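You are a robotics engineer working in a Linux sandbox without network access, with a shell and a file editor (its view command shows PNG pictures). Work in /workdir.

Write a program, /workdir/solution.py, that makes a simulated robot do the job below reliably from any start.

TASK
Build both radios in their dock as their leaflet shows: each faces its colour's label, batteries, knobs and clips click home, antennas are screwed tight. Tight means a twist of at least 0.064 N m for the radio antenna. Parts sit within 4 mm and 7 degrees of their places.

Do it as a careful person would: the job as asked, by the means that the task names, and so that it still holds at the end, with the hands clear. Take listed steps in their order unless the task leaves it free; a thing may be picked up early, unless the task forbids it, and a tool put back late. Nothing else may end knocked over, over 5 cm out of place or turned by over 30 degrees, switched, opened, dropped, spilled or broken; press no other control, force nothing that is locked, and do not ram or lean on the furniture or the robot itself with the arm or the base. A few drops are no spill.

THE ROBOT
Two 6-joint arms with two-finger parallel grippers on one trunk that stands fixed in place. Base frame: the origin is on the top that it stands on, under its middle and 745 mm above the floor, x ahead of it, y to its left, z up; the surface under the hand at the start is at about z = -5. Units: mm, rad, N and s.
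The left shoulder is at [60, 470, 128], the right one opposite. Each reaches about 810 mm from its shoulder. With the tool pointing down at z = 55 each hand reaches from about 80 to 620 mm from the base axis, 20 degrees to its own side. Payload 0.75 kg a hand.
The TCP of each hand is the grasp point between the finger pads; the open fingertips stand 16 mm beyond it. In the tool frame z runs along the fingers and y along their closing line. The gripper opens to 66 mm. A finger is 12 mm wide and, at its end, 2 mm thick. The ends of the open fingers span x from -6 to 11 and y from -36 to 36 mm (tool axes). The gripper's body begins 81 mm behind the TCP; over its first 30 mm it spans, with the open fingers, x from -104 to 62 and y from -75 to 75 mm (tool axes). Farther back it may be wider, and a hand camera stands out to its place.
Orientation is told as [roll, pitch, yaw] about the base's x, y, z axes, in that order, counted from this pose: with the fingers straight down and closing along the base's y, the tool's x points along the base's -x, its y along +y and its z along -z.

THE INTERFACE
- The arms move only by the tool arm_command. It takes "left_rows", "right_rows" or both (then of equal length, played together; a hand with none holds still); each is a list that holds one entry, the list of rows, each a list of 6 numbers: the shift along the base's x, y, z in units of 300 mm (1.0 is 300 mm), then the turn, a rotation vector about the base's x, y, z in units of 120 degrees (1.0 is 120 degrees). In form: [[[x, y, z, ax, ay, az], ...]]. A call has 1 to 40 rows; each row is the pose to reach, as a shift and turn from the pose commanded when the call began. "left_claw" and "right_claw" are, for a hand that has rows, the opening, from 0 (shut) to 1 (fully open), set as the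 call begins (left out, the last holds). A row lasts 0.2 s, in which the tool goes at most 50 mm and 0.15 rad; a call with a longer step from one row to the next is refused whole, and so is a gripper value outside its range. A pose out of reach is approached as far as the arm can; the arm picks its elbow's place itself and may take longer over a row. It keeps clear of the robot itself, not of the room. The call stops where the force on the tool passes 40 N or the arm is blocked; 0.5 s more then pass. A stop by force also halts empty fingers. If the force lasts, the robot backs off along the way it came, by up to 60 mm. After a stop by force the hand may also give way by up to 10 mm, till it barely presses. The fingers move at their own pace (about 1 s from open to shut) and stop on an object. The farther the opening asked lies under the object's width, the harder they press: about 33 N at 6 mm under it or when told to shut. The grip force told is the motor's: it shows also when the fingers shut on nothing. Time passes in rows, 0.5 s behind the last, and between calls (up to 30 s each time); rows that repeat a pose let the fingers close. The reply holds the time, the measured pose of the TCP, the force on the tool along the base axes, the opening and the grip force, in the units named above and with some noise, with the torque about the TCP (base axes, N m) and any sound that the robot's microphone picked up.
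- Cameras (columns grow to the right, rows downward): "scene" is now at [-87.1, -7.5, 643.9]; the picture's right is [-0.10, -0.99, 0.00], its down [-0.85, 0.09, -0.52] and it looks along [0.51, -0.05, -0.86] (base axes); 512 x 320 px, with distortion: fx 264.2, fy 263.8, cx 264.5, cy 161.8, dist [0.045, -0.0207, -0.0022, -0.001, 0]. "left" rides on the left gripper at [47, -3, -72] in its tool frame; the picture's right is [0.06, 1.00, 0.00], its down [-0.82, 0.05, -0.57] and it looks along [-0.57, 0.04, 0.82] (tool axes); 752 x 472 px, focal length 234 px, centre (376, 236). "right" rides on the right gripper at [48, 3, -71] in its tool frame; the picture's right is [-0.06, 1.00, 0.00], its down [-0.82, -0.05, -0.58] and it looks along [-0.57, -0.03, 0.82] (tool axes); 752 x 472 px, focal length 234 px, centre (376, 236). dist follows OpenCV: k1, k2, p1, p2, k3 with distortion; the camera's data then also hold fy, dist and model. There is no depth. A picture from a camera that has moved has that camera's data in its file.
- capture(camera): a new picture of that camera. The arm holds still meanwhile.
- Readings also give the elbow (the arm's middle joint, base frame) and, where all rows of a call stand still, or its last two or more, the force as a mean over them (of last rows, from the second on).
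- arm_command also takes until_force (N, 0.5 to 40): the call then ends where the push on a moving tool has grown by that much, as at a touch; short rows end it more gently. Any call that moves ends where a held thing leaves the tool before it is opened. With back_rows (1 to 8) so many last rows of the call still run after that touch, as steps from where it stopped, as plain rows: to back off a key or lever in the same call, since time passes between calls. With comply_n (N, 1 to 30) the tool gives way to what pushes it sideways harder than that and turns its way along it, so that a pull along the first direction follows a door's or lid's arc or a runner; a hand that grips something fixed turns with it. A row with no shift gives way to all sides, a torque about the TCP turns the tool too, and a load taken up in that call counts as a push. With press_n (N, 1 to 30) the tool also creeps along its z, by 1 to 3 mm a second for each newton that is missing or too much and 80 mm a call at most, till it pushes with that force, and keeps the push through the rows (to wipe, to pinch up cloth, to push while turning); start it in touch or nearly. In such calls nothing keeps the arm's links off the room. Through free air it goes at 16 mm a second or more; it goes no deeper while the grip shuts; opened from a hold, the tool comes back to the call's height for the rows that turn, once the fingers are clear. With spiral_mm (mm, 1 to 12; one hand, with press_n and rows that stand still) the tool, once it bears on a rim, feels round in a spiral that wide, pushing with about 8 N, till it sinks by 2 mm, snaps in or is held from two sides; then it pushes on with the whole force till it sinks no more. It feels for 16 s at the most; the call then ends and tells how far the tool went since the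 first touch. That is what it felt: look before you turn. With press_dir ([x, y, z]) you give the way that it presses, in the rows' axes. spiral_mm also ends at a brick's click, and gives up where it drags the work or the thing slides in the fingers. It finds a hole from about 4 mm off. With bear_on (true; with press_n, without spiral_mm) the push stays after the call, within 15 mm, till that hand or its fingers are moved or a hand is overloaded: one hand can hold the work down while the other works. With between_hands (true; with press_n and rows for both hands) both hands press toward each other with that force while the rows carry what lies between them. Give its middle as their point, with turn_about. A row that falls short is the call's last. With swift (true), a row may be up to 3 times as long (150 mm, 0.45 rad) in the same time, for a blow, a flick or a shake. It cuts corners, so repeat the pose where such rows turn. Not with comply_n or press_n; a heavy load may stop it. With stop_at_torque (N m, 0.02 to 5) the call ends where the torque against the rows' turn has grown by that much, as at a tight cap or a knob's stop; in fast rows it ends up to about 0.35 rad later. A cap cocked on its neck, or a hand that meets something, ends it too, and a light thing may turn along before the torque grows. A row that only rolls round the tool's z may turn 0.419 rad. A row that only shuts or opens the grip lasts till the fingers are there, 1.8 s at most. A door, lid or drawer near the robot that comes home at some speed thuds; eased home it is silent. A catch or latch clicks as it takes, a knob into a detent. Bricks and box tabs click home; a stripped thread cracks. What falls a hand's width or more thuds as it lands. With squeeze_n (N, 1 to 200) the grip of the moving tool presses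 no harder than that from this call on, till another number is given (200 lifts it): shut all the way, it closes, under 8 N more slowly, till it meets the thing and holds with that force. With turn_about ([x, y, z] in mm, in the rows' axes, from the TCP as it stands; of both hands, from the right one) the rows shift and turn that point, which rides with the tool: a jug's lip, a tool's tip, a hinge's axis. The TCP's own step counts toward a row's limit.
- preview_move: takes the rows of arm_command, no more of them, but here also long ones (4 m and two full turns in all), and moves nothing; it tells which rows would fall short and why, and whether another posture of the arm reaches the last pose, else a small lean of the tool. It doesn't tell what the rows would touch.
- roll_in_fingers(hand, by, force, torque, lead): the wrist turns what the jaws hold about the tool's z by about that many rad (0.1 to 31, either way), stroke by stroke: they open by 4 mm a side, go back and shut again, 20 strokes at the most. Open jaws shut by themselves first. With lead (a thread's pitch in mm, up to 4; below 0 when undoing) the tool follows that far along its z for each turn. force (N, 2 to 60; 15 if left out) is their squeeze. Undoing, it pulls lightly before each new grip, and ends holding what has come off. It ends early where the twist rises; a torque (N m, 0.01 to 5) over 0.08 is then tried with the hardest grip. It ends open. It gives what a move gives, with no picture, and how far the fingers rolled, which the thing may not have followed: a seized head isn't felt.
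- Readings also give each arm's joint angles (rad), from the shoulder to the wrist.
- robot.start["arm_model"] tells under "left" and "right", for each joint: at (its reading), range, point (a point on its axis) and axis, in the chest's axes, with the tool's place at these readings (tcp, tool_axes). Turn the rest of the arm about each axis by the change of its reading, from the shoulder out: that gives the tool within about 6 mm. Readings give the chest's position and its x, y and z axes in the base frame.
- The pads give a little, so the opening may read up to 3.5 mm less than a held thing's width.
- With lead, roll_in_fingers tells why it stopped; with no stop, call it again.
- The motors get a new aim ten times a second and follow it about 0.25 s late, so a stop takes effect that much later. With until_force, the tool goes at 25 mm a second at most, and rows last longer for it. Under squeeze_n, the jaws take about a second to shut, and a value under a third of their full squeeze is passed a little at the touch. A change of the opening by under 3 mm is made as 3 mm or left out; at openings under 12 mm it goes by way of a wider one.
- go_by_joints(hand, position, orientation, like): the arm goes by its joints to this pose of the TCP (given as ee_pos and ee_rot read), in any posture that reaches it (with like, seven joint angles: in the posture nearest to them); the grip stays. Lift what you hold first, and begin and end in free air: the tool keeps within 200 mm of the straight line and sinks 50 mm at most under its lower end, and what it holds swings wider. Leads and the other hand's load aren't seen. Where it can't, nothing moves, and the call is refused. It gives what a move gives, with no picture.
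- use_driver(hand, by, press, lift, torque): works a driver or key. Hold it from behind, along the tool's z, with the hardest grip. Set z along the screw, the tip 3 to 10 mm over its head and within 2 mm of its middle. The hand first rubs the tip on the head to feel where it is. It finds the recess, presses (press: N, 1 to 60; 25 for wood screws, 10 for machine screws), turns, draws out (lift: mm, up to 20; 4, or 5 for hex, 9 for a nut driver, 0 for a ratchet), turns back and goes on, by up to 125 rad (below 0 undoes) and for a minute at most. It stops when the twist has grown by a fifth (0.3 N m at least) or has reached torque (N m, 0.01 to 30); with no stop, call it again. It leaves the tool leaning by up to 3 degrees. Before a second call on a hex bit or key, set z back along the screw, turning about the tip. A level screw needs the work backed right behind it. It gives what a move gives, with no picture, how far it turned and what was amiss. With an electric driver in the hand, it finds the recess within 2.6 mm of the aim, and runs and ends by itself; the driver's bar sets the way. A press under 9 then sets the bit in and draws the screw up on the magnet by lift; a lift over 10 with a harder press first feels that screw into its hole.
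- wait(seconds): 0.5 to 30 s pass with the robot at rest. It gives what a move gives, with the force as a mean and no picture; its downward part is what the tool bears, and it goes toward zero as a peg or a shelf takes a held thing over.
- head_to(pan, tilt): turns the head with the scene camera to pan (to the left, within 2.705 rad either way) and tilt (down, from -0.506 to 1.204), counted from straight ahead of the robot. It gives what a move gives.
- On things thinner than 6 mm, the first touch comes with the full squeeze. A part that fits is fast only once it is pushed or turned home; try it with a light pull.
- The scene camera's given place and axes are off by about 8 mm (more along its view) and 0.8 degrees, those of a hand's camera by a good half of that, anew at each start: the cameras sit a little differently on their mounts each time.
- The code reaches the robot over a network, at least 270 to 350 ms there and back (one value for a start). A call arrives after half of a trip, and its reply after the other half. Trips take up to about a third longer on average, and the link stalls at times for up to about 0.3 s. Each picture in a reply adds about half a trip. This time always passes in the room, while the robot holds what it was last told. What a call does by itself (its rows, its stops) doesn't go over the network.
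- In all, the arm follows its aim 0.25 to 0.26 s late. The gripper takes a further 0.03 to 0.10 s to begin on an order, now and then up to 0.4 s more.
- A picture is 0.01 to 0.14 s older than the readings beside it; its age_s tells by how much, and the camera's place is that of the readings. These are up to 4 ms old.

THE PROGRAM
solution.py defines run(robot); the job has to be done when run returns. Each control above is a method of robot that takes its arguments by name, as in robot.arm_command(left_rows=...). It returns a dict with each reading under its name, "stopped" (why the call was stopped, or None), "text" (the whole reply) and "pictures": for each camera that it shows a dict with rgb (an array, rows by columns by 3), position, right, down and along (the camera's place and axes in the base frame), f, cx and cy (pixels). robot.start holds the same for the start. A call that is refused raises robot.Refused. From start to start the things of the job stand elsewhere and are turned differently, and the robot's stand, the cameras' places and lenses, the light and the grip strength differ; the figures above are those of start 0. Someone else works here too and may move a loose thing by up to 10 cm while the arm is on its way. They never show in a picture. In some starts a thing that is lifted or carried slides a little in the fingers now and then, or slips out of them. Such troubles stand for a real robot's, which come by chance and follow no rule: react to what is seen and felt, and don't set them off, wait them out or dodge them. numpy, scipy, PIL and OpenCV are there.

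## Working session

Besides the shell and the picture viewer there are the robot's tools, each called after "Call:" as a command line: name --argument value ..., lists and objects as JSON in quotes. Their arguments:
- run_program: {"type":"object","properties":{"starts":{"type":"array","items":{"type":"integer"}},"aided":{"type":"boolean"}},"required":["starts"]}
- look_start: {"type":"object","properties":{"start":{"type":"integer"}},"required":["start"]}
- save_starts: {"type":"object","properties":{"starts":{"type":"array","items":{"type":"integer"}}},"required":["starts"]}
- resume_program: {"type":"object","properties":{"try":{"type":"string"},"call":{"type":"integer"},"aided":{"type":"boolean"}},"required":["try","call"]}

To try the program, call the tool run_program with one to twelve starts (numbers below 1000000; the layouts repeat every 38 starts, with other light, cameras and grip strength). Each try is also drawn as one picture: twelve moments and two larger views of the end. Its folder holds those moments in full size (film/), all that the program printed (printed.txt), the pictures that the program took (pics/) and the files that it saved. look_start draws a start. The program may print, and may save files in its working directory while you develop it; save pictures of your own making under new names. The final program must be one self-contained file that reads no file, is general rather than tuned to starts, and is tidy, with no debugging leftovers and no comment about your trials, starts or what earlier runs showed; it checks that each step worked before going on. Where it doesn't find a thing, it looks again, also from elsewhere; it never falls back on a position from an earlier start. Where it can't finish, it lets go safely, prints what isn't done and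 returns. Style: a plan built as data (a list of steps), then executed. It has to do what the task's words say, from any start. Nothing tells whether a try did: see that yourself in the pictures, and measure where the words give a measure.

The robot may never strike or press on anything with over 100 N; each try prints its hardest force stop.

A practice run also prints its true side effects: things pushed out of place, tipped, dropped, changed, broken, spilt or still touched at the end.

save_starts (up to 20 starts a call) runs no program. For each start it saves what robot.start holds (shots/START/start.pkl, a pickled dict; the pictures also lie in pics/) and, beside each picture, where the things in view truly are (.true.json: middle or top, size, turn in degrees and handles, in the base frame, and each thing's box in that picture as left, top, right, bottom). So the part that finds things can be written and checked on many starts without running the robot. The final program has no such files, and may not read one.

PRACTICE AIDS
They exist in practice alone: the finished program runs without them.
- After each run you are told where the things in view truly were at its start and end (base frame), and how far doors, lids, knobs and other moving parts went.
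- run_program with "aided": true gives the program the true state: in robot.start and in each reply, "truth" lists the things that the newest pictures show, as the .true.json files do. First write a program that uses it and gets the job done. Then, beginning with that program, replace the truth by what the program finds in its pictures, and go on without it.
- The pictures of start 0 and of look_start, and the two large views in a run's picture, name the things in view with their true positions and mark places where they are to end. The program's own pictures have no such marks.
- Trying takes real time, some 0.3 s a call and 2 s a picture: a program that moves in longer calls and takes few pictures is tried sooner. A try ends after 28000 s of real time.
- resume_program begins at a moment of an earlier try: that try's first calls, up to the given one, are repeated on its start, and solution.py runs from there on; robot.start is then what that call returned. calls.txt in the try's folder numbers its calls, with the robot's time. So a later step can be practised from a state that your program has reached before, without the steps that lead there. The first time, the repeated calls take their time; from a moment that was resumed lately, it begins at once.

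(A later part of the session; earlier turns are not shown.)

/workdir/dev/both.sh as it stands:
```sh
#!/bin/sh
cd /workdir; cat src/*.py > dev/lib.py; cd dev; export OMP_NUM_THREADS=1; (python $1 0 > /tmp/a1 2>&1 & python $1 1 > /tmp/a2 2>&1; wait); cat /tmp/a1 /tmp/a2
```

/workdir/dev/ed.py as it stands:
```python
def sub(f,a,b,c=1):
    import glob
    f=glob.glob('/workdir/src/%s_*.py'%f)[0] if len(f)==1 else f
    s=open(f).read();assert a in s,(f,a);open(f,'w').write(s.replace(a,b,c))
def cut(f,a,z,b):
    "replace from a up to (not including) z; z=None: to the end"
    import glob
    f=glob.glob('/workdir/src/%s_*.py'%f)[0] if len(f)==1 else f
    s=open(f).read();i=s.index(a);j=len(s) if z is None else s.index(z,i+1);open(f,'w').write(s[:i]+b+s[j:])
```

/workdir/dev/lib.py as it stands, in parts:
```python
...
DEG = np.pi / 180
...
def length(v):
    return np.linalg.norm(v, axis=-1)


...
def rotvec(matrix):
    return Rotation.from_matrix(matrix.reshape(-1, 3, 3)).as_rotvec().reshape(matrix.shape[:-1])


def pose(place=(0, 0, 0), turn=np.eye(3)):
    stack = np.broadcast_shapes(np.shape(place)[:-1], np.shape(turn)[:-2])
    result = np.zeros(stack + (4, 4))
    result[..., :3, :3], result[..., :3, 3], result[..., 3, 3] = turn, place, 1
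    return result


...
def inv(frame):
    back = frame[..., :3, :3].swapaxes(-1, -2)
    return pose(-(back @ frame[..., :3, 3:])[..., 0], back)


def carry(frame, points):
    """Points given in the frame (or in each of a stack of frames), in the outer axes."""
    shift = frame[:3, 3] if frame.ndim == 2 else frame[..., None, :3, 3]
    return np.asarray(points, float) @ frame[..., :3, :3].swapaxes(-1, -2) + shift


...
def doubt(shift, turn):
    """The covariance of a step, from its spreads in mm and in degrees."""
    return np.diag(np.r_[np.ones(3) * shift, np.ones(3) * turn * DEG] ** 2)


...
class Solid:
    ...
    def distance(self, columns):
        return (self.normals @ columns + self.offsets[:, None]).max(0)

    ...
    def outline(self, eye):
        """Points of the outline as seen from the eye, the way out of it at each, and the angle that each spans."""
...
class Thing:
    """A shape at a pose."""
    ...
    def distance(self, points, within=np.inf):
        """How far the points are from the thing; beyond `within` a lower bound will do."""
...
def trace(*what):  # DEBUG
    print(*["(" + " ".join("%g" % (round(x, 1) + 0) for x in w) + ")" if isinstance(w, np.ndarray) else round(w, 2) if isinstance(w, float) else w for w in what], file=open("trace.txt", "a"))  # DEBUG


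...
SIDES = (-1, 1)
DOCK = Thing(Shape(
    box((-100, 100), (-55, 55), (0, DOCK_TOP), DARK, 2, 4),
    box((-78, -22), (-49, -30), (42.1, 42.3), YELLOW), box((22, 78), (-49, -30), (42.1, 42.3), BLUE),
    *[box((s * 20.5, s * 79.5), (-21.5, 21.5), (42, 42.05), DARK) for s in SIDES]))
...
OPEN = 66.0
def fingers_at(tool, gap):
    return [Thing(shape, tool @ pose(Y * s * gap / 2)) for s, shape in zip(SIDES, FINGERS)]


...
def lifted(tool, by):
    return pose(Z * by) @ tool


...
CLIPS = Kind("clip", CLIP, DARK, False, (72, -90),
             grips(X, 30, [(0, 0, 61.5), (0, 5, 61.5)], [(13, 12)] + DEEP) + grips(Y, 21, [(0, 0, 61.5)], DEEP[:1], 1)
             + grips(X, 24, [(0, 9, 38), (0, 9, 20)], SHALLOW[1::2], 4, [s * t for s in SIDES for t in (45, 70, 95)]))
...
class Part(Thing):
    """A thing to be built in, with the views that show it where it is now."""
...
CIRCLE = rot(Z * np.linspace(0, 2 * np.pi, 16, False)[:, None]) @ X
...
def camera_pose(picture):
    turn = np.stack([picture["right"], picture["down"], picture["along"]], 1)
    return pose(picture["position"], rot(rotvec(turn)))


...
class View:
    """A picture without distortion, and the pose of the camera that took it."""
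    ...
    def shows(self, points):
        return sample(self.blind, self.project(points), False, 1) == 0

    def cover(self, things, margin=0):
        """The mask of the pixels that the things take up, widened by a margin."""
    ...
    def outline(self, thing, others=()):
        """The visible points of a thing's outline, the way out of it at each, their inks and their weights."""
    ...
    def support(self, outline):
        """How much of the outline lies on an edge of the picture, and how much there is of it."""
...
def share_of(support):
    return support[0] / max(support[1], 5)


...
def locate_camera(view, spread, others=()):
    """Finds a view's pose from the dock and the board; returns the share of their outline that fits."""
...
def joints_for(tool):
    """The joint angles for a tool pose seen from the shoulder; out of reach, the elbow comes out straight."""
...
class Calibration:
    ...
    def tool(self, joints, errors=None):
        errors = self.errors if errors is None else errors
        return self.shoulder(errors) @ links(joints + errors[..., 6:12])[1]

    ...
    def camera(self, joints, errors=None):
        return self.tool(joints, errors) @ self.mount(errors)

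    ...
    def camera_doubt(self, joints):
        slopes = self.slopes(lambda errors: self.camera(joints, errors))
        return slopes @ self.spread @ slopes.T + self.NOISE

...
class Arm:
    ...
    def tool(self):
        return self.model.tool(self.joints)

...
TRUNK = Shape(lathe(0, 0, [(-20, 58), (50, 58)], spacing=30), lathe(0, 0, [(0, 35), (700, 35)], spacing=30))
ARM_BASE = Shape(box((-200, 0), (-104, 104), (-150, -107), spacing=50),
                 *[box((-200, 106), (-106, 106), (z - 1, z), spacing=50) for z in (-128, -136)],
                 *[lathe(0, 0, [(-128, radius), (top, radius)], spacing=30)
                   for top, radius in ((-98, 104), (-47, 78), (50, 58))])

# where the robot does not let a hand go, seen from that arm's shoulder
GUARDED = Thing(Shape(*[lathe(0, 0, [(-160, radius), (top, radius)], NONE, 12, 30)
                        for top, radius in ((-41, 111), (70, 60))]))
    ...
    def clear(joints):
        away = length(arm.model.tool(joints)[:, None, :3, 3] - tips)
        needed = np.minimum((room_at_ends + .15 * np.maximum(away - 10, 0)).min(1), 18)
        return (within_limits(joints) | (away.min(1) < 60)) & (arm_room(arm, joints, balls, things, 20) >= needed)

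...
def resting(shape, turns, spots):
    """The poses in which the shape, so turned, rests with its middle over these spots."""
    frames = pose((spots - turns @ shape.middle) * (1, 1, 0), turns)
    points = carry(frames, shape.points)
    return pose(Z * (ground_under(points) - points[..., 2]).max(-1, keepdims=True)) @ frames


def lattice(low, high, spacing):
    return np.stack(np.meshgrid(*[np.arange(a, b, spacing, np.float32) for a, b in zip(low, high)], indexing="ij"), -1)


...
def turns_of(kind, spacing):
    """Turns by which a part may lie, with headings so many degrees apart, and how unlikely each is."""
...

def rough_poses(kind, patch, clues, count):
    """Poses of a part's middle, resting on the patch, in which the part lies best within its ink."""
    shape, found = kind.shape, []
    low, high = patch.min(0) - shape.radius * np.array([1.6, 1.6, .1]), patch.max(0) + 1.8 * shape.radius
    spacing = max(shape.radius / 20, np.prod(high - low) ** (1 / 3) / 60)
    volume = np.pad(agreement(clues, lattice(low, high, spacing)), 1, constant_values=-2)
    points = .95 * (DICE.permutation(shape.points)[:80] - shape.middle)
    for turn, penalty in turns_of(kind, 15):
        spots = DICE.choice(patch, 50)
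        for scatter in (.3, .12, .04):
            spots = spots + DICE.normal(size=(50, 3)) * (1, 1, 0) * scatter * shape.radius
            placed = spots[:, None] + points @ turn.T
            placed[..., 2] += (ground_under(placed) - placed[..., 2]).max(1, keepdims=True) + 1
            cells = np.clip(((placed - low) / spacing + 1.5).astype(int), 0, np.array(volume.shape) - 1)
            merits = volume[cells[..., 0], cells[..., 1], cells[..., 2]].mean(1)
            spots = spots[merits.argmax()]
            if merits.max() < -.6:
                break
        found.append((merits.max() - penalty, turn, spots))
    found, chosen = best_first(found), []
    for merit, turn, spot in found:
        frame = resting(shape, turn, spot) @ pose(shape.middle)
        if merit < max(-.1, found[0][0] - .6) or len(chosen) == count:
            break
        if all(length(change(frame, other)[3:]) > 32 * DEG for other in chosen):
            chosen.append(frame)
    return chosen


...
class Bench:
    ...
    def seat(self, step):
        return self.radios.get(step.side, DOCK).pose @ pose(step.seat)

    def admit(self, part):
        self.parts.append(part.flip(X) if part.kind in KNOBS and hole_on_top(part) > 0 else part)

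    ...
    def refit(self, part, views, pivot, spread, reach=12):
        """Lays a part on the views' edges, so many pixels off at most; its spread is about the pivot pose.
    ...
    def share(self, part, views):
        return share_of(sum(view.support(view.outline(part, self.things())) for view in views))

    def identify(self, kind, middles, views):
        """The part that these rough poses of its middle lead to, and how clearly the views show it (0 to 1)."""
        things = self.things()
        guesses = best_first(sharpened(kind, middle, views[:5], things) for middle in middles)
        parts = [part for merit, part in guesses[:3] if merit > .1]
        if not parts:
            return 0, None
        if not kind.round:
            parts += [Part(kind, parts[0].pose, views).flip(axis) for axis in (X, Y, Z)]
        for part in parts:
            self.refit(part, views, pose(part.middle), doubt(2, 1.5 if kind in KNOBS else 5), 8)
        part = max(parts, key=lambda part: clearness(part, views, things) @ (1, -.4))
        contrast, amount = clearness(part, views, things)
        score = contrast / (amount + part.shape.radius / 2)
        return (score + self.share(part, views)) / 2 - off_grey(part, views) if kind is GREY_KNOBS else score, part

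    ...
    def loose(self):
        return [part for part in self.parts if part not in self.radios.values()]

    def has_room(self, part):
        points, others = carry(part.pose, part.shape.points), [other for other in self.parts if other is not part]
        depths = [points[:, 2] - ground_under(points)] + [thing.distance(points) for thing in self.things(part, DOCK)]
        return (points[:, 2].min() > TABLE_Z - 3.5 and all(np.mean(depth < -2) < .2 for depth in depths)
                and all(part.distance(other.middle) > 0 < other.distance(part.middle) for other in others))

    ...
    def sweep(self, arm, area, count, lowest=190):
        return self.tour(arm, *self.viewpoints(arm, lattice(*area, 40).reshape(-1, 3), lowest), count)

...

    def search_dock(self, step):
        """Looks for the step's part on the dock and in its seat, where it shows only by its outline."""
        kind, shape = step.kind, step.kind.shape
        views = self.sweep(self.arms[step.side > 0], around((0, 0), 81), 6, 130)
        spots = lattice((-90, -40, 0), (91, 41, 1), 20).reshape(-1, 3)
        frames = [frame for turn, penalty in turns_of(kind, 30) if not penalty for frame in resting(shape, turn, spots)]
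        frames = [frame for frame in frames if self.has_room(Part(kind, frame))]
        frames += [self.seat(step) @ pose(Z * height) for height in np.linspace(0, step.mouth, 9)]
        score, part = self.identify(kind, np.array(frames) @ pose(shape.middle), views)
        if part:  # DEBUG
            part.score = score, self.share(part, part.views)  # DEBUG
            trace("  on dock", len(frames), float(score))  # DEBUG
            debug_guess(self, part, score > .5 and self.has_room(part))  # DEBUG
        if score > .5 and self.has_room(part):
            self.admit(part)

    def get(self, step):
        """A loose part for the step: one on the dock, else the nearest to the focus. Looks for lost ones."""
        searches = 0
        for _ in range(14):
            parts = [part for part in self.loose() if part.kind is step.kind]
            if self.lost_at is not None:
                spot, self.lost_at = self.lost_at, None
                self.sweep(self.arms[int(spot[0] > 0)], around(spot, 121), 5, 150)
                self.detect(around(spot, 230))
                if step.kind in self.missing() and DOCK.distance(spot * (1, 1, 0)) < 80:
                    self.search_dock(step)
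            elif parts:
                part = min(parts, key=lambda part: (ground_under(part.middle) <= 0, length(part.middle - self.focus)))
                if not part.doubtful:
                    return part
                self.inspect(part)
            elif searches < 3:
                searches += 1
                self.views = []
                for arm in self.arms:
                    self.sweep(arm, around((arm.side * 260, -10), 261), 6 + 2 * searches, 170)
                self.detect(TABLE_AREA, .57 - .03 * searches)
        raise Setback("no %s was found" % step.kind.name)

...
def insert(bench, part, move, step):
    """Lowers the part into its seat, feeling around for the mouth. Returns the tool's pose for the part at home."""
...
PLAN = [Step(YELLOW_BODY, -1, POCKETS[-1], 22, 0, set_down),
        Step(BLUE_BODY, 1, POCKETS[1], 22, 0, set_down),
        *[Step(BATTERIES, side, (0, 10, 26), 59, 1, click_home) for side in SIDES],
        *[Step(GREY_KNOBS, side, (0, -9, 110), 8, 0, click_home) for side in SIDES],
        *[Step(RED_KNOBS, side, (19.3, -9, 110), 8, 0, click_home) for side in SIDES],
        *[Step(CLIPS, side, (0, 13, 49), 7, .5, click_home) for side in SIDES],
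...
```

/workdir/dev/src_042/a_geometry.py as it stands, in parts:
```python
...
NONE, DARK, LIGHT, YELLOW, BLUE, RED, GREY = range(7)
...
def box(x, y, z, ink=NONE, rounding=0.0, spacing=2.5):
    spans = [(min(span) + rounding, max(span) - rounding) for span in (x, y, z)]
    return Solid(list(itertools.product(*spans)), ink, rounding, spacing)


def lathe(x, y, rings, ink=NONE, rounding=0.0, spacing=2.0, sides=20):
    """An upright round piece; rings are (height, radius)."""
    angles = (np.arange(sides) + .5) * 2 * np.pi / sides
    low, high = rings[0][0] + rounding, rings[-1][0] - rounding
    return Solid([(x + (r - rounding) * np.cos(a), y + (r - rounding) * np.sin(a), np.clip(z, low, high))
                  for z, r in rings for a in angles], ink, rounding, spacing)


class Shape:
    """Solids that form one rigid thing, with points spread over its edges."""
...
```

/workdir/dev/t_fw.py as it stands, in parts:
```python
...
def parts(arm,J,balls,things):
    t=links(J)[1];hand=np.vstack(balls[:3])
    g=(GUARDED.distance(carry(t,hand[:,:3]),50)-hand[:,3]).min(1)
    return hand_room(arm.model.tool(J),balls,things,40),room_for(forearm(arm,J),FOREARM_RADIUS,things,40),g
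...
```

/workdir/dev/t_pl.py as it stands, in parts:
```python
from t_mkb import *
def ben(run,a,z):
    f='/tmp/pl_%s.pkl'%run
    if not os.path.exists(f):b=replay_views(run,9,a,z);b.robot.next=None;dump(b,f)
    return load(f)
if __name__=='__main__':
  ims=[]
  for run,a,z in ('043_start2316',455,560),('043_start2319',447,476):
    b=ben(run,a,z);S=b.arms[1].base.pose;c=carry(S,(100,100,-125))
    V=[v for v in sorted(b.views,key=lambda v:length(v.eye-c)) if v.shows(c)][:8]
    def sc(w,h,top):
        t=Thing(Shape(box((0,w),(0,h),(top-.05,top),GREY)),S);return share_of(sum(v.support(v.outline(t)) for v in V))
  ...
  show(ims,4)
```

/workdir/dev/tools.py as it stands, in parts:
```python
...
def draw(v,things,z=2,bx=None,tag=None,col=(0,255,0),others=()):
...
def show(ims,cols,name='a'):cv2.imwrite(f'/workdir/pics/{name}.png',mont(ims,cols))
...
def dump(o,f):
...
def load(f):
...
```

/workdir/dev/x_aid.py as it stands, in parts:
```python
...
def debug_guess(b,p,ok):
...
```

```bash
cd /workdir && python - <<'E'
import sys;sys.path.insert(0,'dev')
from ed import *
sub('f','''def rough_poses(kind''','''def at_rest(part):
    """A part like this one, laid on the ground in the nearest of the ways in which it can lie."""
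    turns = np.array([turn for turn, penalty in turns_of(part.kind, 4) if not penalty])
    nearest = turns[(turns * part.pose[:3, :3]).sum((1, 2)).argmax()]
    return Part(part.kind, resting(part.shape, nearest, part.middle), part.views)


def rough_poses(kind''')
sub('g','''        for part in parts:
            self.refit(part, views, pose(part.middle), doubt(2, 1.5''','''        if kind is CLIPS:
            parts += [at_rest(part) for part in parts]
        for part in parts:
            self.refit(part, views, pose(part.middle), doubt(2, 1.5''')
cut('g','''    def search_dock(''','''    def get(''','''    def nooks(self):
        """Groups of spots, with their height over the ground, where a part shows only by its outline."""
        corner, top = lattice((55, 55, 0), (131, 131, 1), 15), lattice((-8, -8, 62), (9, 9, 63), 8)
        groups = [carry(arm.base.pose, corner.reshape(-1, 3) * (1, arm.side, 1)) * (1, 1, 0) for arm in self.arms]
        groups += [top + (s * 325, -30, 0) for s in SIDES] + [lattice((-90, -40, 0), (91, 41, 1), 20)]
        return [spots.reshape(-1, 3) for spots in groups]

    def search_nook(self, step, spots):
        """Looks for the step's part on an arm's foot, on a post, or on the dock and in its seat."""
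        kind, shape, middle = step.kind, step.kind.shape, spots.mean(0)
        views = self.sweep(self.arms[int(middle[0] + step.side > 0)], around(middle, 61), 6, 130)
        frames = [frame for turn, penalty in turns_of(kind, 30) if not penalty
                  for frame in lifted(resting(shape, turn, spots), middle[2]) if self.has_room(Part(kind, frame))]
        if DOCK.distance(middle) < 1:
            frames += [self.seat(step) @ pose(Z * height) for height in np.linspace(0, step.mouth, 9)]
        score, part = self.identify(kind, [frame @ pose(shape.middle) for frame in frames], views)
        if part:  # DEBUG
            part.score = score, self.share(part, part.views)  # DEBUG
            trace("  in nook", middle, len(frames), float(score))  # DEBUG
            debug_guess(self, part, score > .5 and self.has_room(part))  # DEBUG
        if score > .5 and self.has_room(part):
            self.admit(part)

''')
E
cat > dev/t_nk.py <<'E'
from t_pl import *
import tools
around=lib.around
G=[]
def dg(b,p,ok):print('  guess',p.kind.name,p.middle,p.pose[:3,2],np.round(p.score,2),b.has_room(p),flush=True);G.append(p)
lib.debug_guess=dg
def unaided(b,run,a,z):
    "views from an unaided run's pictures"
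    f='/tmp/unv_%s_%d_%d.pkl'%(run,a,z)
    if not os.path.exists(f):
        V=[]
        for k,j in sorted((int(f.split('/')[-1].split('_')[0]),f) for f in glob.glob(f'/workdir/runs/{run}/pics/*_*t.json')):
            if a<=k<=z:
                p=json.load(open(j));p['rgb']=cv2.imread(j[:-4]+'png')[...,::-1];arm=b.arms['right' in j.split('/')[-1]]
                q=joints_for(inv(arm.shoulder)@camera_pose(p)@inv(arm.mount));v=View(p,arm.model.camera(q));v.blind=v.cover(fingers_at(arm.model.tool(q),OPEN),4)
                locate_camera(v,arm.model.camera_doubt(q),b.parts);v.n=k;V.append(v)
        dump(V,f)
    return load(f)
def test(b,V,k,step=9):
    spots=b.nooks()[k];c=spots.mean(0)
    near=[v for v in sorted(V,key=lambda v:length(v.eye-c)) if v.shows(c)][:6]
    b.sweep=lambda *a:near;G.clear();t=time.time();n=len(b.parts)
    print('nook',k,c,[int(length(v.eye-c)) for v in near],end='')
    b.search_nook(PLAN[step],spots);print('   %.0f s'%(time.time()-t));del b.parts[n:]
    return [draw(v,G,2,tools.around(v,G[0].middle,60),'%.2f/%.2f'%G[0].score) for v in near[:3]] if G else []
if __name__=='__main__':
    s=(2316,2319)[int(sys.argv[1])]
    b=ben('043_start%d'%s,0,0)
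    for p in [p for p in b.loose() if p.kind is CLIPS]:b.parts.remove(p)
    U=unaided(b,'042_start%d'%s,535,700);ims=[]
    if s==2316:ims+=test(b,b.views,1)
    for k in (1,3,0):ims+=test(b,U,k)
    show(ims,6,'ab'[int(sys.argv[1])])
E
timeout 560 sh dev/both.sh t_nk.py
```

```text
nook 1 [396.99  -9.8    0.  ] [240, 249, 253, 255, 279, 290]  guess clip [408.3   -1.84  -4.98] [-0.26 -0.94 -0.23] [0.59 0.78] False
   69 s
nook 1 [396.99  -9.8    0.  ] [289, 297, 303, 308, 309, 315]  guess clip [397.38 -12.54   3.82] [-0.07 -1.    0.04] [0.58 0.82] True
   68 s
nook 3 [325. -30.  62.] [198, 207, 219, 225, 248, 251]  guess clip [336.36  -9.45 102.27] [ 0.07  0.67 -0.74] [0.07 0.17] True
   22 s
nook 0 [-344.75 -157.95    0.  ] [264, 266, 291, 297, 316, 321]  guess clip [-339.22 -171.96   -0.1 ] [ 0.14 -0.99 -0.02] [0.54 0.7 ] True
   66 s
nook 1 [417.93 -99.02   0.  ] [231, 265, 271, 271, 277, 283]  guess clip [ 412.31 -128.92    0.08] [ 0.11 -0.99 -0.04] [0.37 0.51] True
   69 s
nook 3 [325. -30.  62.] [184, 185, 201, 203, 204, 206]  guess clip [324.43  -9.49  73.71] [-0.01 -1.    0.01] [0.85 0.99] True
   21 s
nook 0 [-340.06 -147.03    0.  ] [259, 281, 285, 286, 288, 289]  guess clip [-361.4  -142.04    0.9 ] [-0.98 -0.08 -0.15] [0.55 0.75] False
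   70 s
```

```bash
cd /workdir && python -c "
import cv2,numpy as np
a=cv2.imread('pics/a.png');b=cv2.imread('pics/b.png');cv2.imwrite('pics/a.png',np.vstack([a,b]))"
```

```text
(no output)
```

View /workdir/pics/a.png

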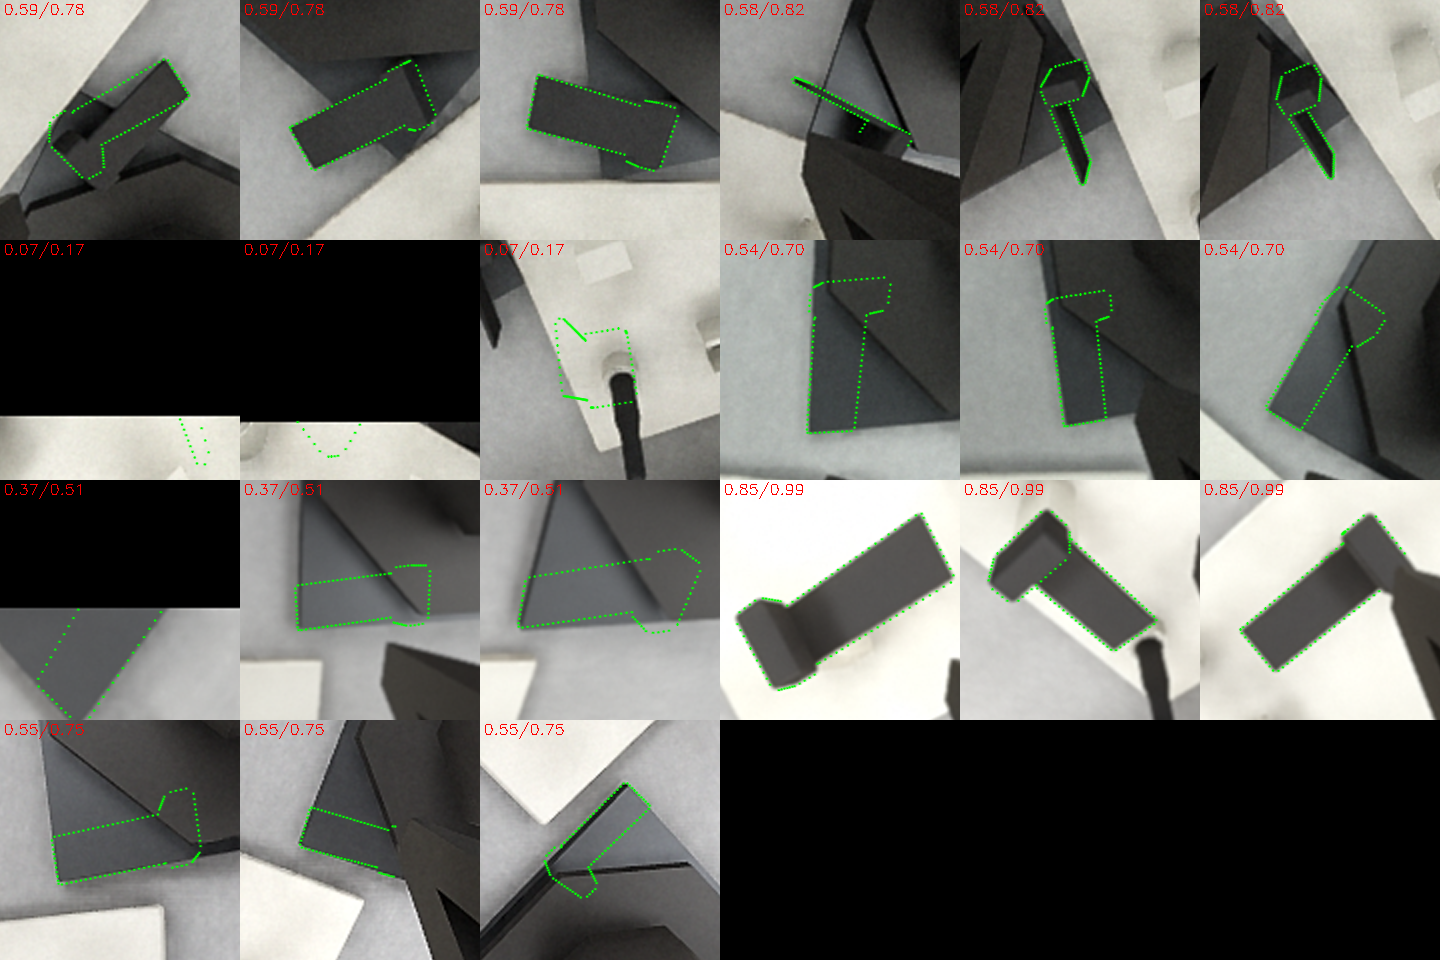

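```bash
cd /workdir && grep -n "def box" -A22 src/a_geometry.py; python - <<'E'
import sys;sys.path.insert(0,'dev')
from ed import *
cut('e','ARM_BASE = Shape(','\n# where the robot does','''ARM_BASE = Shape(box((-200, 0), (-104, 104), (-150, -107), spacing=50),
                 box((0, 104), (-104, 104), (-129, -128), spacing=50),
                 *[box(x, y, (-150, -127), DARK, spacing=50)
                   for x, y in (((101, 107), (-107, 107)), ((0, 107), (101, 107)), ((0, 107), (-107, -101)))],
                 *[lathe(0, 0, [(-128, radius), (top, radius)], ink, spacing=30)
                   for top, radius, ink in ((-98, 104, DARK), (-47, 78, NONE), (50, 58, NONE))])
''')
E
timeout 560 sh dev/both.sh t_nk.py;  python -c "
import cv2,numpy as np
a=cv2.imread('pics/a.png');b=cv2.imread('pics/b.png');cv2.imwrite('pics/a.png',np.vstack([a,b]))"
```

```text
139:def box(x, y, z, ink=NONE, rounding=0.0, spacing=2.5):
140-    spans = [(min(span) + rounding, max(span) - rounding) for span in (x, y, z)]
141-    return Solid(list(itertools.product(*spans)), ink, rounding, spacing)
142-
143-
144-def lathe(x, y, rings, ink=NONE, rounding=0.0, spacing=2.0, sides=20):
145-    """An upright round piece; rings are (height, radius)."""
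146-    angles = (np.arange(sides) + .5) * 2 * np.pi / sides
147-    low, high = rings[0][0] + rounding, rings[-1][0] - rounding
148-    return Solid([(x + (r - rounding) * np.cos(a), y + (r - rounding) * np.sin(a), np.clip(z, low, high))
149-                  for z, r in rings for a in angles], ink, rounding, spacing)
150-
151-
152-class Shape:
153-    """Solids that form one rigid thing, with points spread over its edges."""
154-
155-    def __init__(self, *solids):
156-        self.solids = solids
157-        rims = np.vstack([s.samples[:, 0] + s.rounding * unit(s.samples[:, 2] + s.samples[:, 3]) for s in solids])
158-        self.points = rims[np.unique(np.round(rims / 4.5), axis=0, return_index=True)[1]]
159-        self.low = np.min([s.corners.min(0) - s.rounding for s in solids], 0)
160-        self.high = np.max([s.corners.max(0) + s.rounding for s in solids], 0)
161-        self.middle, self.radius = (self.low + self.high) / 2, length(self.high - self.low) / 2
nook 1 [396.99  -9.8    0.  ] [240, 249, 253, 255, 279, 290]  guess clip [408.83  -0.91   0.47] [-0.24 -0.97 -0.05] [0.52 0.67] True
   67 s
nook 1 [396.99  -9.8    0.  ] [289, 297, 303, 308, 309, 315]  guess clip [397.35 -12.45   4.02] [-0.07 -1.    0.04] [0.57 0.81] True
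   69 s
nook 3 [325. -30.  62.] [198, 207, 219, 225, 248, 251]  guess clip [322.72  -3.91 107.28] [ 0.09  0.64 -0.77] [0.11 0.23] True
   23 s
nook 0 [-344.75 -157.95    0.  ] [264, 266, 291, 297, 316, 321]  guess clip [-340.25 -172.08   -2.52] [ 0.13 -0.99 -0.07] [0.44 0.7 ] False
   65 s
nook 1 [417.93 -99.02   0.  ] [231, 265, 271, 271, 277, 283]  guess clip [ 432.32 -105.92   -1.72] [ 0.98 -0.01 -0.21] [0.31 0.71] False
   68 s
nook 3 [325. -30.  62.] [184, 185, 201, 203, 204, 206]  guess clip [324.46  -9.5   73.69] [-0.01 -1.    0.01] [0.85 0.99] True
   21 s
nook 0 [-340.06 -147.03    0.  ] [259, 281, 285, 286, 288, 289]  guess clip [-387.02 -143.97    5.27] [-0.99 -0.09  0.09] [0.53 0.74] True
   72 s
```

View /workdir/pics/a.png

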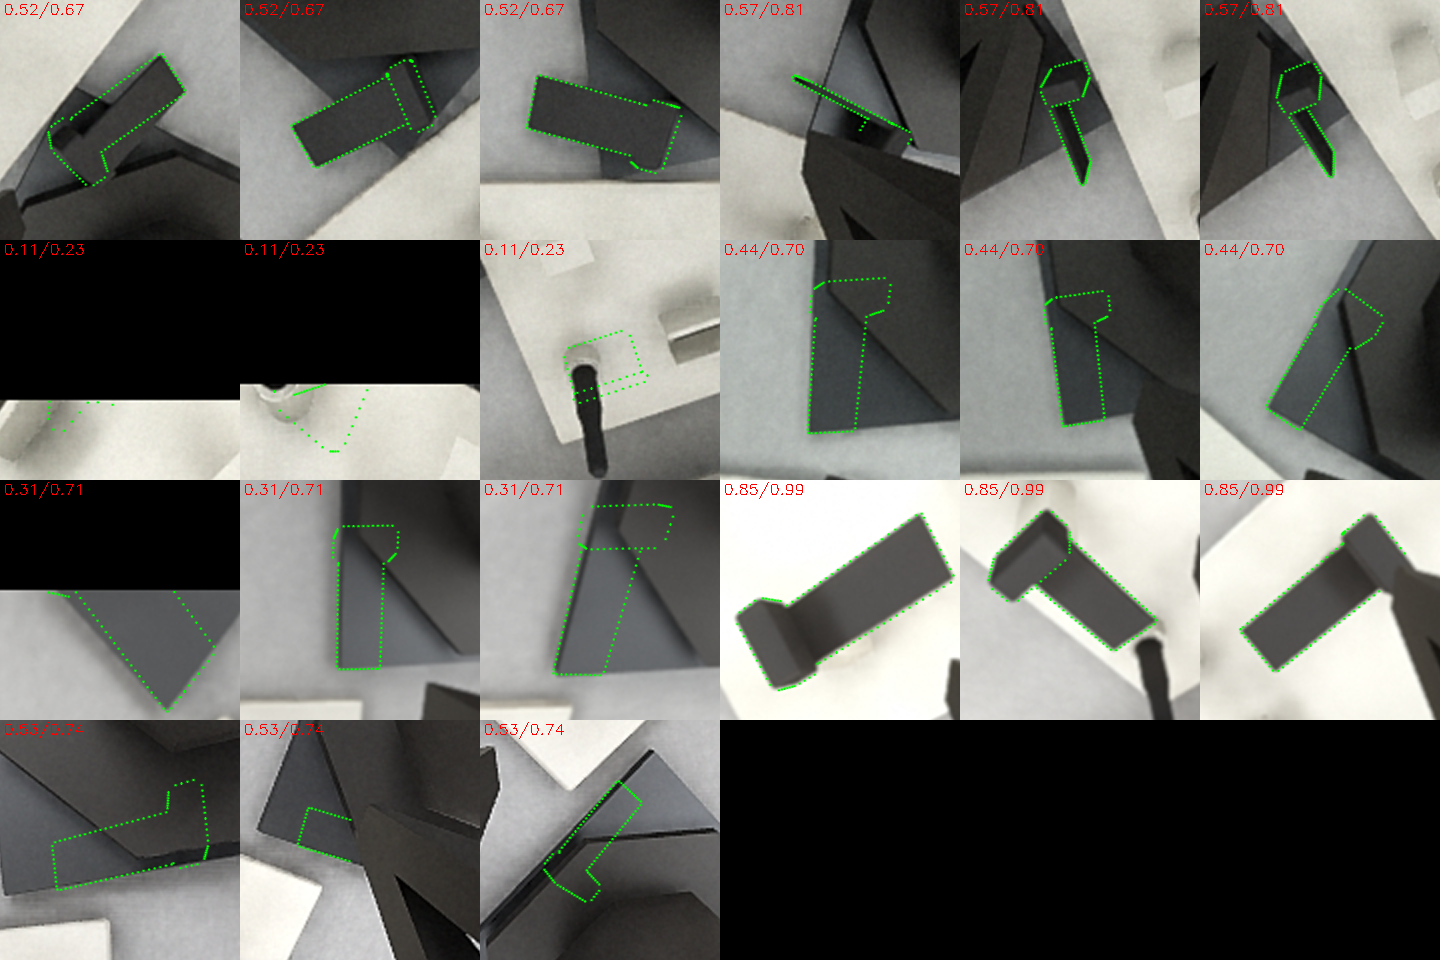

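```bash
cd /workdir/dev && cat > t_nk2.py <<'E'
from t_nk import *
ims=[]
for s in 2316,2319:
    b=ben('043_start%d'%s,0,0);U=unaided(b,'042_start%d'%s,535,700)
    for k in 0,1:
        c=b.nooks()[k].mean(0);S=b.arms[k].base.pose
        near=[v for v in sorted(U,key=lambda v:length(v.eye-c)) if v.shows(c+30*CIRCLE).all()][:8]
        T=[Thing(Shape(box((0,104),(-104,104),(-128.1,-128),DARK)),S),Thing(Shape(lathe(0,0,[(-98.1,104),(-98,104)],DARK)),S)]
        print(s,k,S[:3,3],rotvec(S[:3,:3])/DEG,'plate',carry(S,(100,100*b.arms[k].side,-128)),b.arms[k].model.errors[:6]*[1,1,1,57,57,57])
        ims+=[draw(v,T,1.5,tools.around(v,c,100)) for v in near[:4]]
show(ims,4)
E
python t_nk2.py
```

```text
2316 0 [-418.45 -266.03  120.56] [  0.15  -0.15 100.71] plate [-338.81 -148.77   -7.07] [ 2.09  4.99 -7.22  0.19  0.02  0.59]
2316 1 [504.7  -84.04 121.35] [ -0.13  -0.03 100.42] plate [388.49  -3.9   -6.94] [-0.15 21.87 -6.43 -0.06 -0.1   0.3 ]
2319 0 [-429.16 -242.78  130.77] [-0.27  1.15 92.06] plate [-334.04 -141.31    0.23] [-13.04 -12.42   5.1   -0.91   0.54   0.02]
2319 1 [ 512.62 -189.27  126.78] [-0.06  0.61 91.37] plate [409.48 -92.65  -1.32] [-10.66   7.64   1.11  -0.42   0.34  -0.66]
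```

View /workdir/pics/a.png

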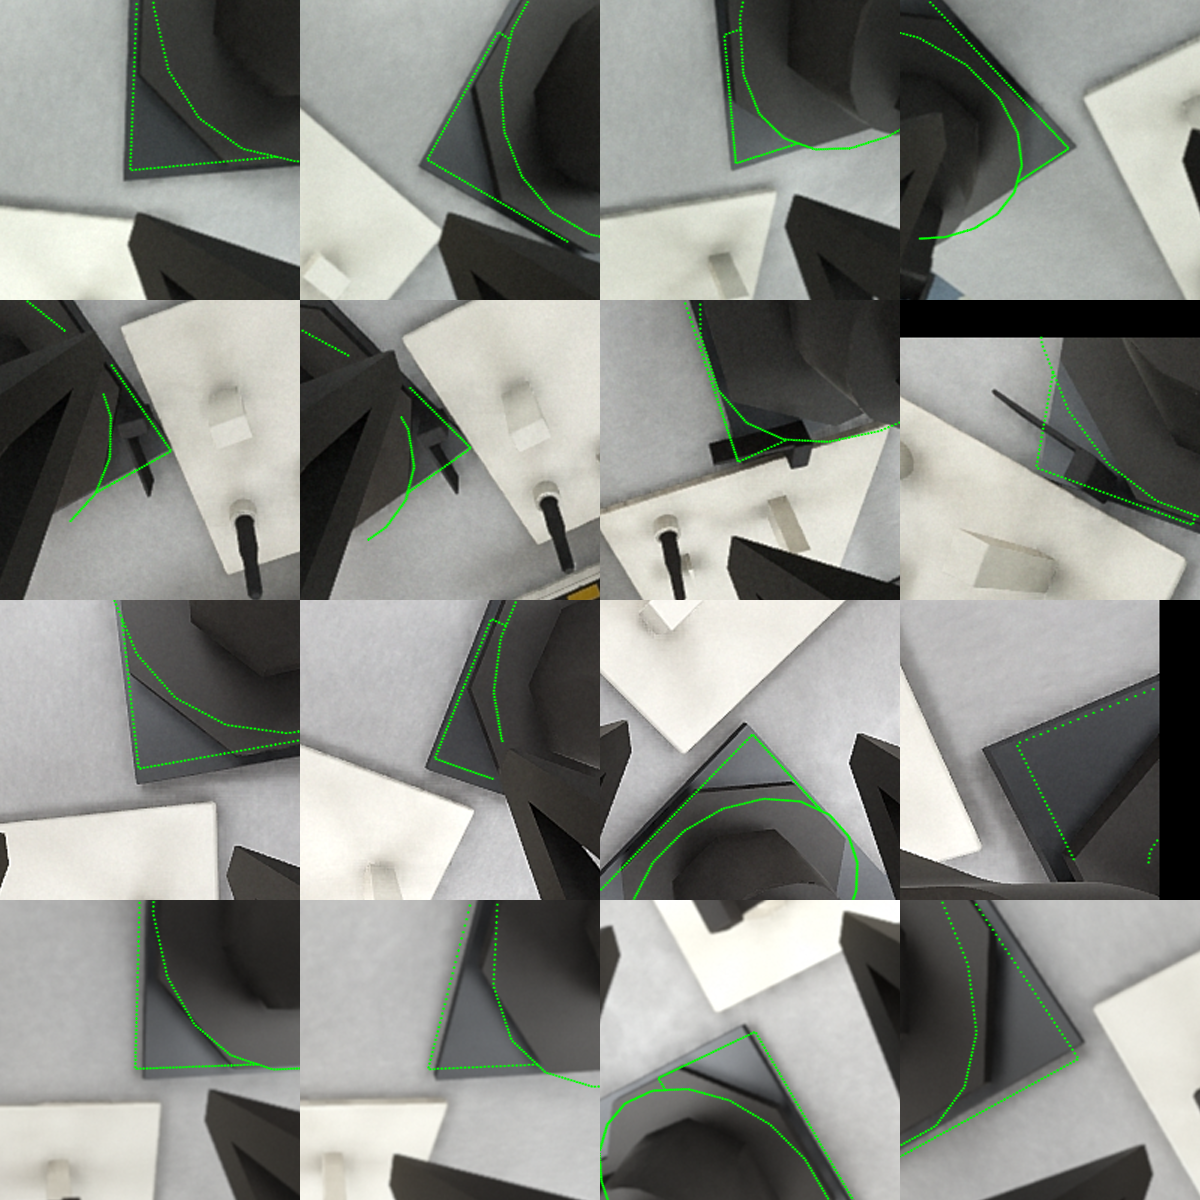

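```bash
cd /workdir/dev && ls /tmp/bench_* | sed 's/.*bench_//;s/.pkl//' | tr '\n' ' '; cat > t_nk3.py <<'E'
from t_nk import *
import os
runs=[f[11:-4] for f in sorted(glob.glob('/tmp/bench_03*'))][int(sys.argv[1])::2][:5];ims=[]
def climb(f,x,steps):
    x=np.array(x,float);best=f(x)
    for _ in range(3):
        for i in range(len(x)):
            for d in steps:
                y=x.copy();y[i]=x[i]+d;v=f(y)
                if v>best:best,xx=v,y
            if best>f(x):x=xx
    return round(best,2),x
for run in runs:
    b=get(run)
    for a in b.arms:
        S=inv(b.D)@a.shoulder;c=carry(S,(90,90*a.side,-128))
        V=[v for v in sorted(b.views,key=lambda v:length(v.eye-c)) if v.shows(c)][:7]
        tz=carry(inv(S),(0,0,-10))[2]
        pl=lambda w,h,top:Thing(Shape(box((-60,w),(-h,h),(min(tz,top-.5),top),DARK)),S)
        oc=lambda r,top:Thing(Shape(lathe(0,0,[(-128,r),(top,r)],DARK,sides=8)),S)
        sc=lambda t:share_of(sum(v.support(v.outline(t)) for v in V))
        p=climb(lambda x:sc(pl(*x)),(105,105,-128),(-3,-2,-1,1,2,3));o=climb(lambda x:sc(oc(*x)),(110,-118),(-6,-4,-2,-1,1,2,4,6))
        print(run,a.side,len(V),'table %.1f'%tz,p,o,flush=True)
        if V:ims.append(draw(V[0],[pl(*p[1]),oc(*o[1])],1.5,tools.around(V[0],c,90)))
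if sys.argv[1]=='0':show(ims,5)
E
cd ..; sh dev/both.sh t_nk3.py
```

```text
029_start0 029_start1 029_start2 029_start3 029_start4 029_start6 029_start7 029_start8 030_start13 030_start15 030_start16 030_start20 030_start26 030_start29 030_start34 030_start36 032_start10 032_start11 032_start12 032_start14 032_start17 032_start18 032_start19 032_start9 033_start13 033_start16 033_start17 033_start18 033_start21 033_start22 033_start26 033_start29 033_start36 035_start30 036_start25 037_start39 037_start62 038_start46 039_start48 Traceback (most recent call last):
  File "/workdir/dev/t_nk3.py", line 22, in <module>
    p=climb(lambda x:sc(pl(*x)),(105,105,-128),(-3,-2,-1,1,2,3));o=climb(lambda x:sc(oc(*x)),(110,-118),(-6,-4,-2,-1,1,2,4,6))
                                                                   ~~~~~^^^^^^^^^^^^^^^^^^^^^^^^^^^^^^^^^^^^^^^^^^^^^^^^^^^^^^
  File "/workdir/dev/t_nk3.py", line 9, in climb
    y=x.copy();y[i]=x[i]+d;v=f(y)
                             ~^^^
  File "/workdir/dev/t_nk3.py", line 22, in <lambda>
    p=climb(lambda x:sc(pl(*x)),(105,105,-128),(-3,-2,-1,1,2,3));o=climb(lambda x:sc(oc(*x)),(110,-118),(-6,-4,-2,-1,1,2,4,6))
                                                                                     ~~^^^^
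  File "/workdir/dev/t_nk3.py", line 20, in <lambda>
    oc=lambda r,top:Thing(Shape(lathe(0,0,[(-128,r),(top,r)],DARK,sides=8)),S)
                                ~~~~~^^^^^^^^^^^^^^^^^^^^^^^^^^^^^^^^^^^^^
  File "/workdir/dev/lib.py", line 148, in lathe
    return Solid([(x + (r - rounding) * np.cos(a), y + (r - rounding) * np.sin(a), np.clip(z, low, high))
                  for z, r in rings for a in angles], ink, rounding, spacing)
  File "/workdir/dev/lib.py", line 103, in __init__
    hull = ConvexHull(self.corners)
  File "scipy/spatial/_qhull.pyx", line 2492, in scipy.spatial._qhull.ConvexHull.__init__
  File "scipy/spatial/_qhull.pyx", line 356, in scipy.spatial._qhull._Qhull.__init__
scipy.spatial._qhull.QhullError: QH6154 Qhull precision error: Initial simplex is flat (facet 1 is coplanar with the interior point)

While executing:  | qhull i Qt
Options selected for Qhull 2020.2.r 2020/08/31:
  run-id 664484104  incidence  Qtriangulate  _pre-merge  _zero-centrum
  _max-width 2.1e+02  Error-roundoff 1.8e-13  _one-merge 1.3e-12
  _near-inside 6.3e-12  Visible-distance 3.6e-13  U-max-coplanar 3.6e-13
  Width-outside 7.2e-13  _wide-facet 2.2e-12  _maxoutside 1.4e-12

The input to qhull appears to be less than 3 dimensional, or a
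computation has overflowed.

Qhull could not construct a clearly convex simplex from points:
- p1(v4):    44 1.1e+02 -1.3e+02
- p6(v3):    44 -1.1e+02 -1.3e+02
- p0(v2): 1.1e+02    44 -1.3e+02
- p4(v1): -1.1e+02   -44 -1.3e+02

The center point is coplanar with a facet, or a vertex is coplanar
with a neighboring facet.  The maximum round off error for
computing distances is 1.8e-13.  The center point, facets and distances
to the center point are as follows:

center point       22 7.105e-15     -130

facet p6 p0 p4 distance=    0
facet p1 p0 p4 distance=    0
facet p1 p6 p4 distance=    0
facet p1 p6 p0 distance=    0

These points either have a maximum or minimum x-coordinate, or
they maximize the determinant for k coordinates.  Trial points
are first selected from points that maximize a coordinate.

The min and max coordinates for each dimension are:
  0:    -106.2     106.2  difference= 212.5
  1:    -106.2     106.2  difference= 212.5
  2:      -130  -2.225e-308  difference=  130

If the input should be full dimensional, you have several options that
may determine an initial simplex:
  - use 'QJ'  to joggle the input and make it full dimensional
  - use 'QbB' to scale the points to the unit cube
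  - use 'QR0' to randomly rotate the input for different maximum points
  - use 'Qs'  to search all points for the initial simplex
  - use 'En'  to specify a maximum roundoff error less than 1.8e-13.
  - trace execution with 'T3' to see the determinant for each point.

If the input is lower dimensional:
  - use 'QJ' to joggle the input and make it full dimensional
  - use 'Qbk:0Bk:0' to delete coordinate k from the input.  You should
    pick the coordinate with the least range.  The hull will have the
    correct topology.
  - determine the flat containing the points, rotate the points
    into a coordinate plane, and delete the other coordinates.
  - add one or more points to make the input full dimensional.

030_start15 -1 7 table -132.5 (np.float64(0.53), array([ 108.,  107., -129.])) (np.float64(0.45), array([ 110., -117.]))
030_start15 1 7 table -132.5 (np.float64(0.7), array([ 107.,  107., -125.])) (np.float64(0.5), array([ 110., -118.]))
030_start20 -1 7 table -129.5 (np.float64(0.77), array([ 108.,  107., -127.])) (np.float64(0.57), array([ 110., -116.]))
Traceback (most recent call last):
  File "/workdir/dev/t_nk3.py", line 22, in <module>
    p=climb(lambda x:sc(pl(*x)),(105,105,-128),(-3,-2,-1,1,2,3));o=climb(lambda x:sc(oc(*x)),(110,-118),(-6,-4,-2,-1,1,2,4,6))
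                                                                   ~~~~~^^^^^^^^^^^^^^^^^^^^^^^^^^^^^^^^^^^^^^^^^^^^^^^^^^^^^^
  File "/workdir/dev/t_nk3.py", line 9, in climb
    y=x.copy();y[i]=x[i]+d;v=f(y)
                             ~^^^
  File "/workdir/dev/t_nk3.py", line 22, in <lambda>
    p=climb(lambda x:sc(pl(*x)),(105,105,-128),(-3,-2,-1,1,2,3));o=climb(lambda x:sc(oc(*x)),(110,-118),(-6,-4,-2,-1,1,2,4,6))
                                                                                     ~~^^^^
  File "/workdir/dev/t_nk3.py", line 20, in <lambda>
    oc=lambda r,top:Thing(Shape(lathe(0,0,[(-128,r),(top,r)],DARK,sides=8)),S)
                                ~~~~~^^^^^^^^^^^^^^^^^^^^^^^^^^^^^^^^^^^^^
  File "/workdir/dev/lib.py", line 148, in lathe
    return Solid([(x + (r - rounding) * np.cos(a), y + (r - rounding) * np.sin(a), np.clip(z, low, high))
  File "/workdir/dev/lib.py", line 103, in __init__
    hull = ConvexHull(self.corners)
  File "scipy/spatial/_qhull.pyx", line 2492, in scipy.spatial._qhull.ConvexHull.__init__
  File "scipy/spatial/_qhull.pyx", line 356, in scipy.spatial._qhull._Qhull.__init__
scipy.spatial._qhull.QhullError: QH6154 Qhull precision error: Initial simplex is flat (facet 1 is coplanar with the interior point)

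While executing:  | qhull i Qt
Options selected for Qhull 2020.2.r 2020/08/31:
  run-id 664551332  incidence  Qtriangulate  _pre-merge  _zero-centrum
  _max-width 2.1e+02  Error-roundoff 1.8e-13  _one-merge 1.2e-12
  _near-inside 6.2e-12  Visible-distance 3.6e-13  U-max-coplanar 3.6e-13
  Width-outside 7.1e-13  _wide-facet 2.1e-12  _maxoutside 1.4e-12

The input to qhull appears to be less than 3 dimensional, or a
computation has overflowed.

Qhull could not construct a clearly convex simplex from points:
- p1(v4):    44 1.1e+02 -1.3e+02
- p6(v3):    44 -1.1e+02 -1.3e+02
- p0(v2): 1.1e+02    44 -1.3e+02
- p4(v1): -1.1e+02   -44 -1.3e+02

The center point is coplanar with a facet, or a vertex is coplanar
with a neighboring facet.  The maximum round off error for
computing distances is 1.8e-13.  The center point, facets and distances
to the center point are as follows:

center point     22.2 3.553e-15     -128

facet p6 p0 p4 distance=    0
facet p1 p0 p4 distance=    0
facet p1 p6 p4 distance=    0
facet p1 p6 p0 distance=    0

These points either have a maximum or minimum x-coordinate, or
they maximize the determinant for k coordinates.  Trial points
are first selected from points that maximize a coordinate.

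The min and max coordinates for each dimension are:
  0:    -107.2     107.2  difference= 214.3
  1:    -107.2     107.2  difference= 214.3
  2:      -128  -2.225e-308  difference=  128

If the input should be full dimensional, you have several options that
may determine an initial simplex:
  - use 'QJ'  to joggle the input and make it full dimensional
  - use 'QbB' to scale the points to the unit cube
  - use 'QR0' to randomly rotate the input for different maximum points
  - use 'Qs'  to search all points for the initial simplex
  - use 'En'  to specify a maximum roundoff error less than 1.8e-13.
  - trace execution with 'T3' to see the determinant for each point.

If the input is lower dimensional:
  - use 'QJ' to joggle the input and make it full dimensional
  - use 'Qbk:0Bk:0' to delete coordinate k from the input.  You should
    pick the coordinate with the least range.  The hull will have the
    correct topology.
  - determine the flat containing the points, rotate the points
    into a coordinate plane, and delete the other coordinates.
  - add one or more points to make the input full dimensional.
```

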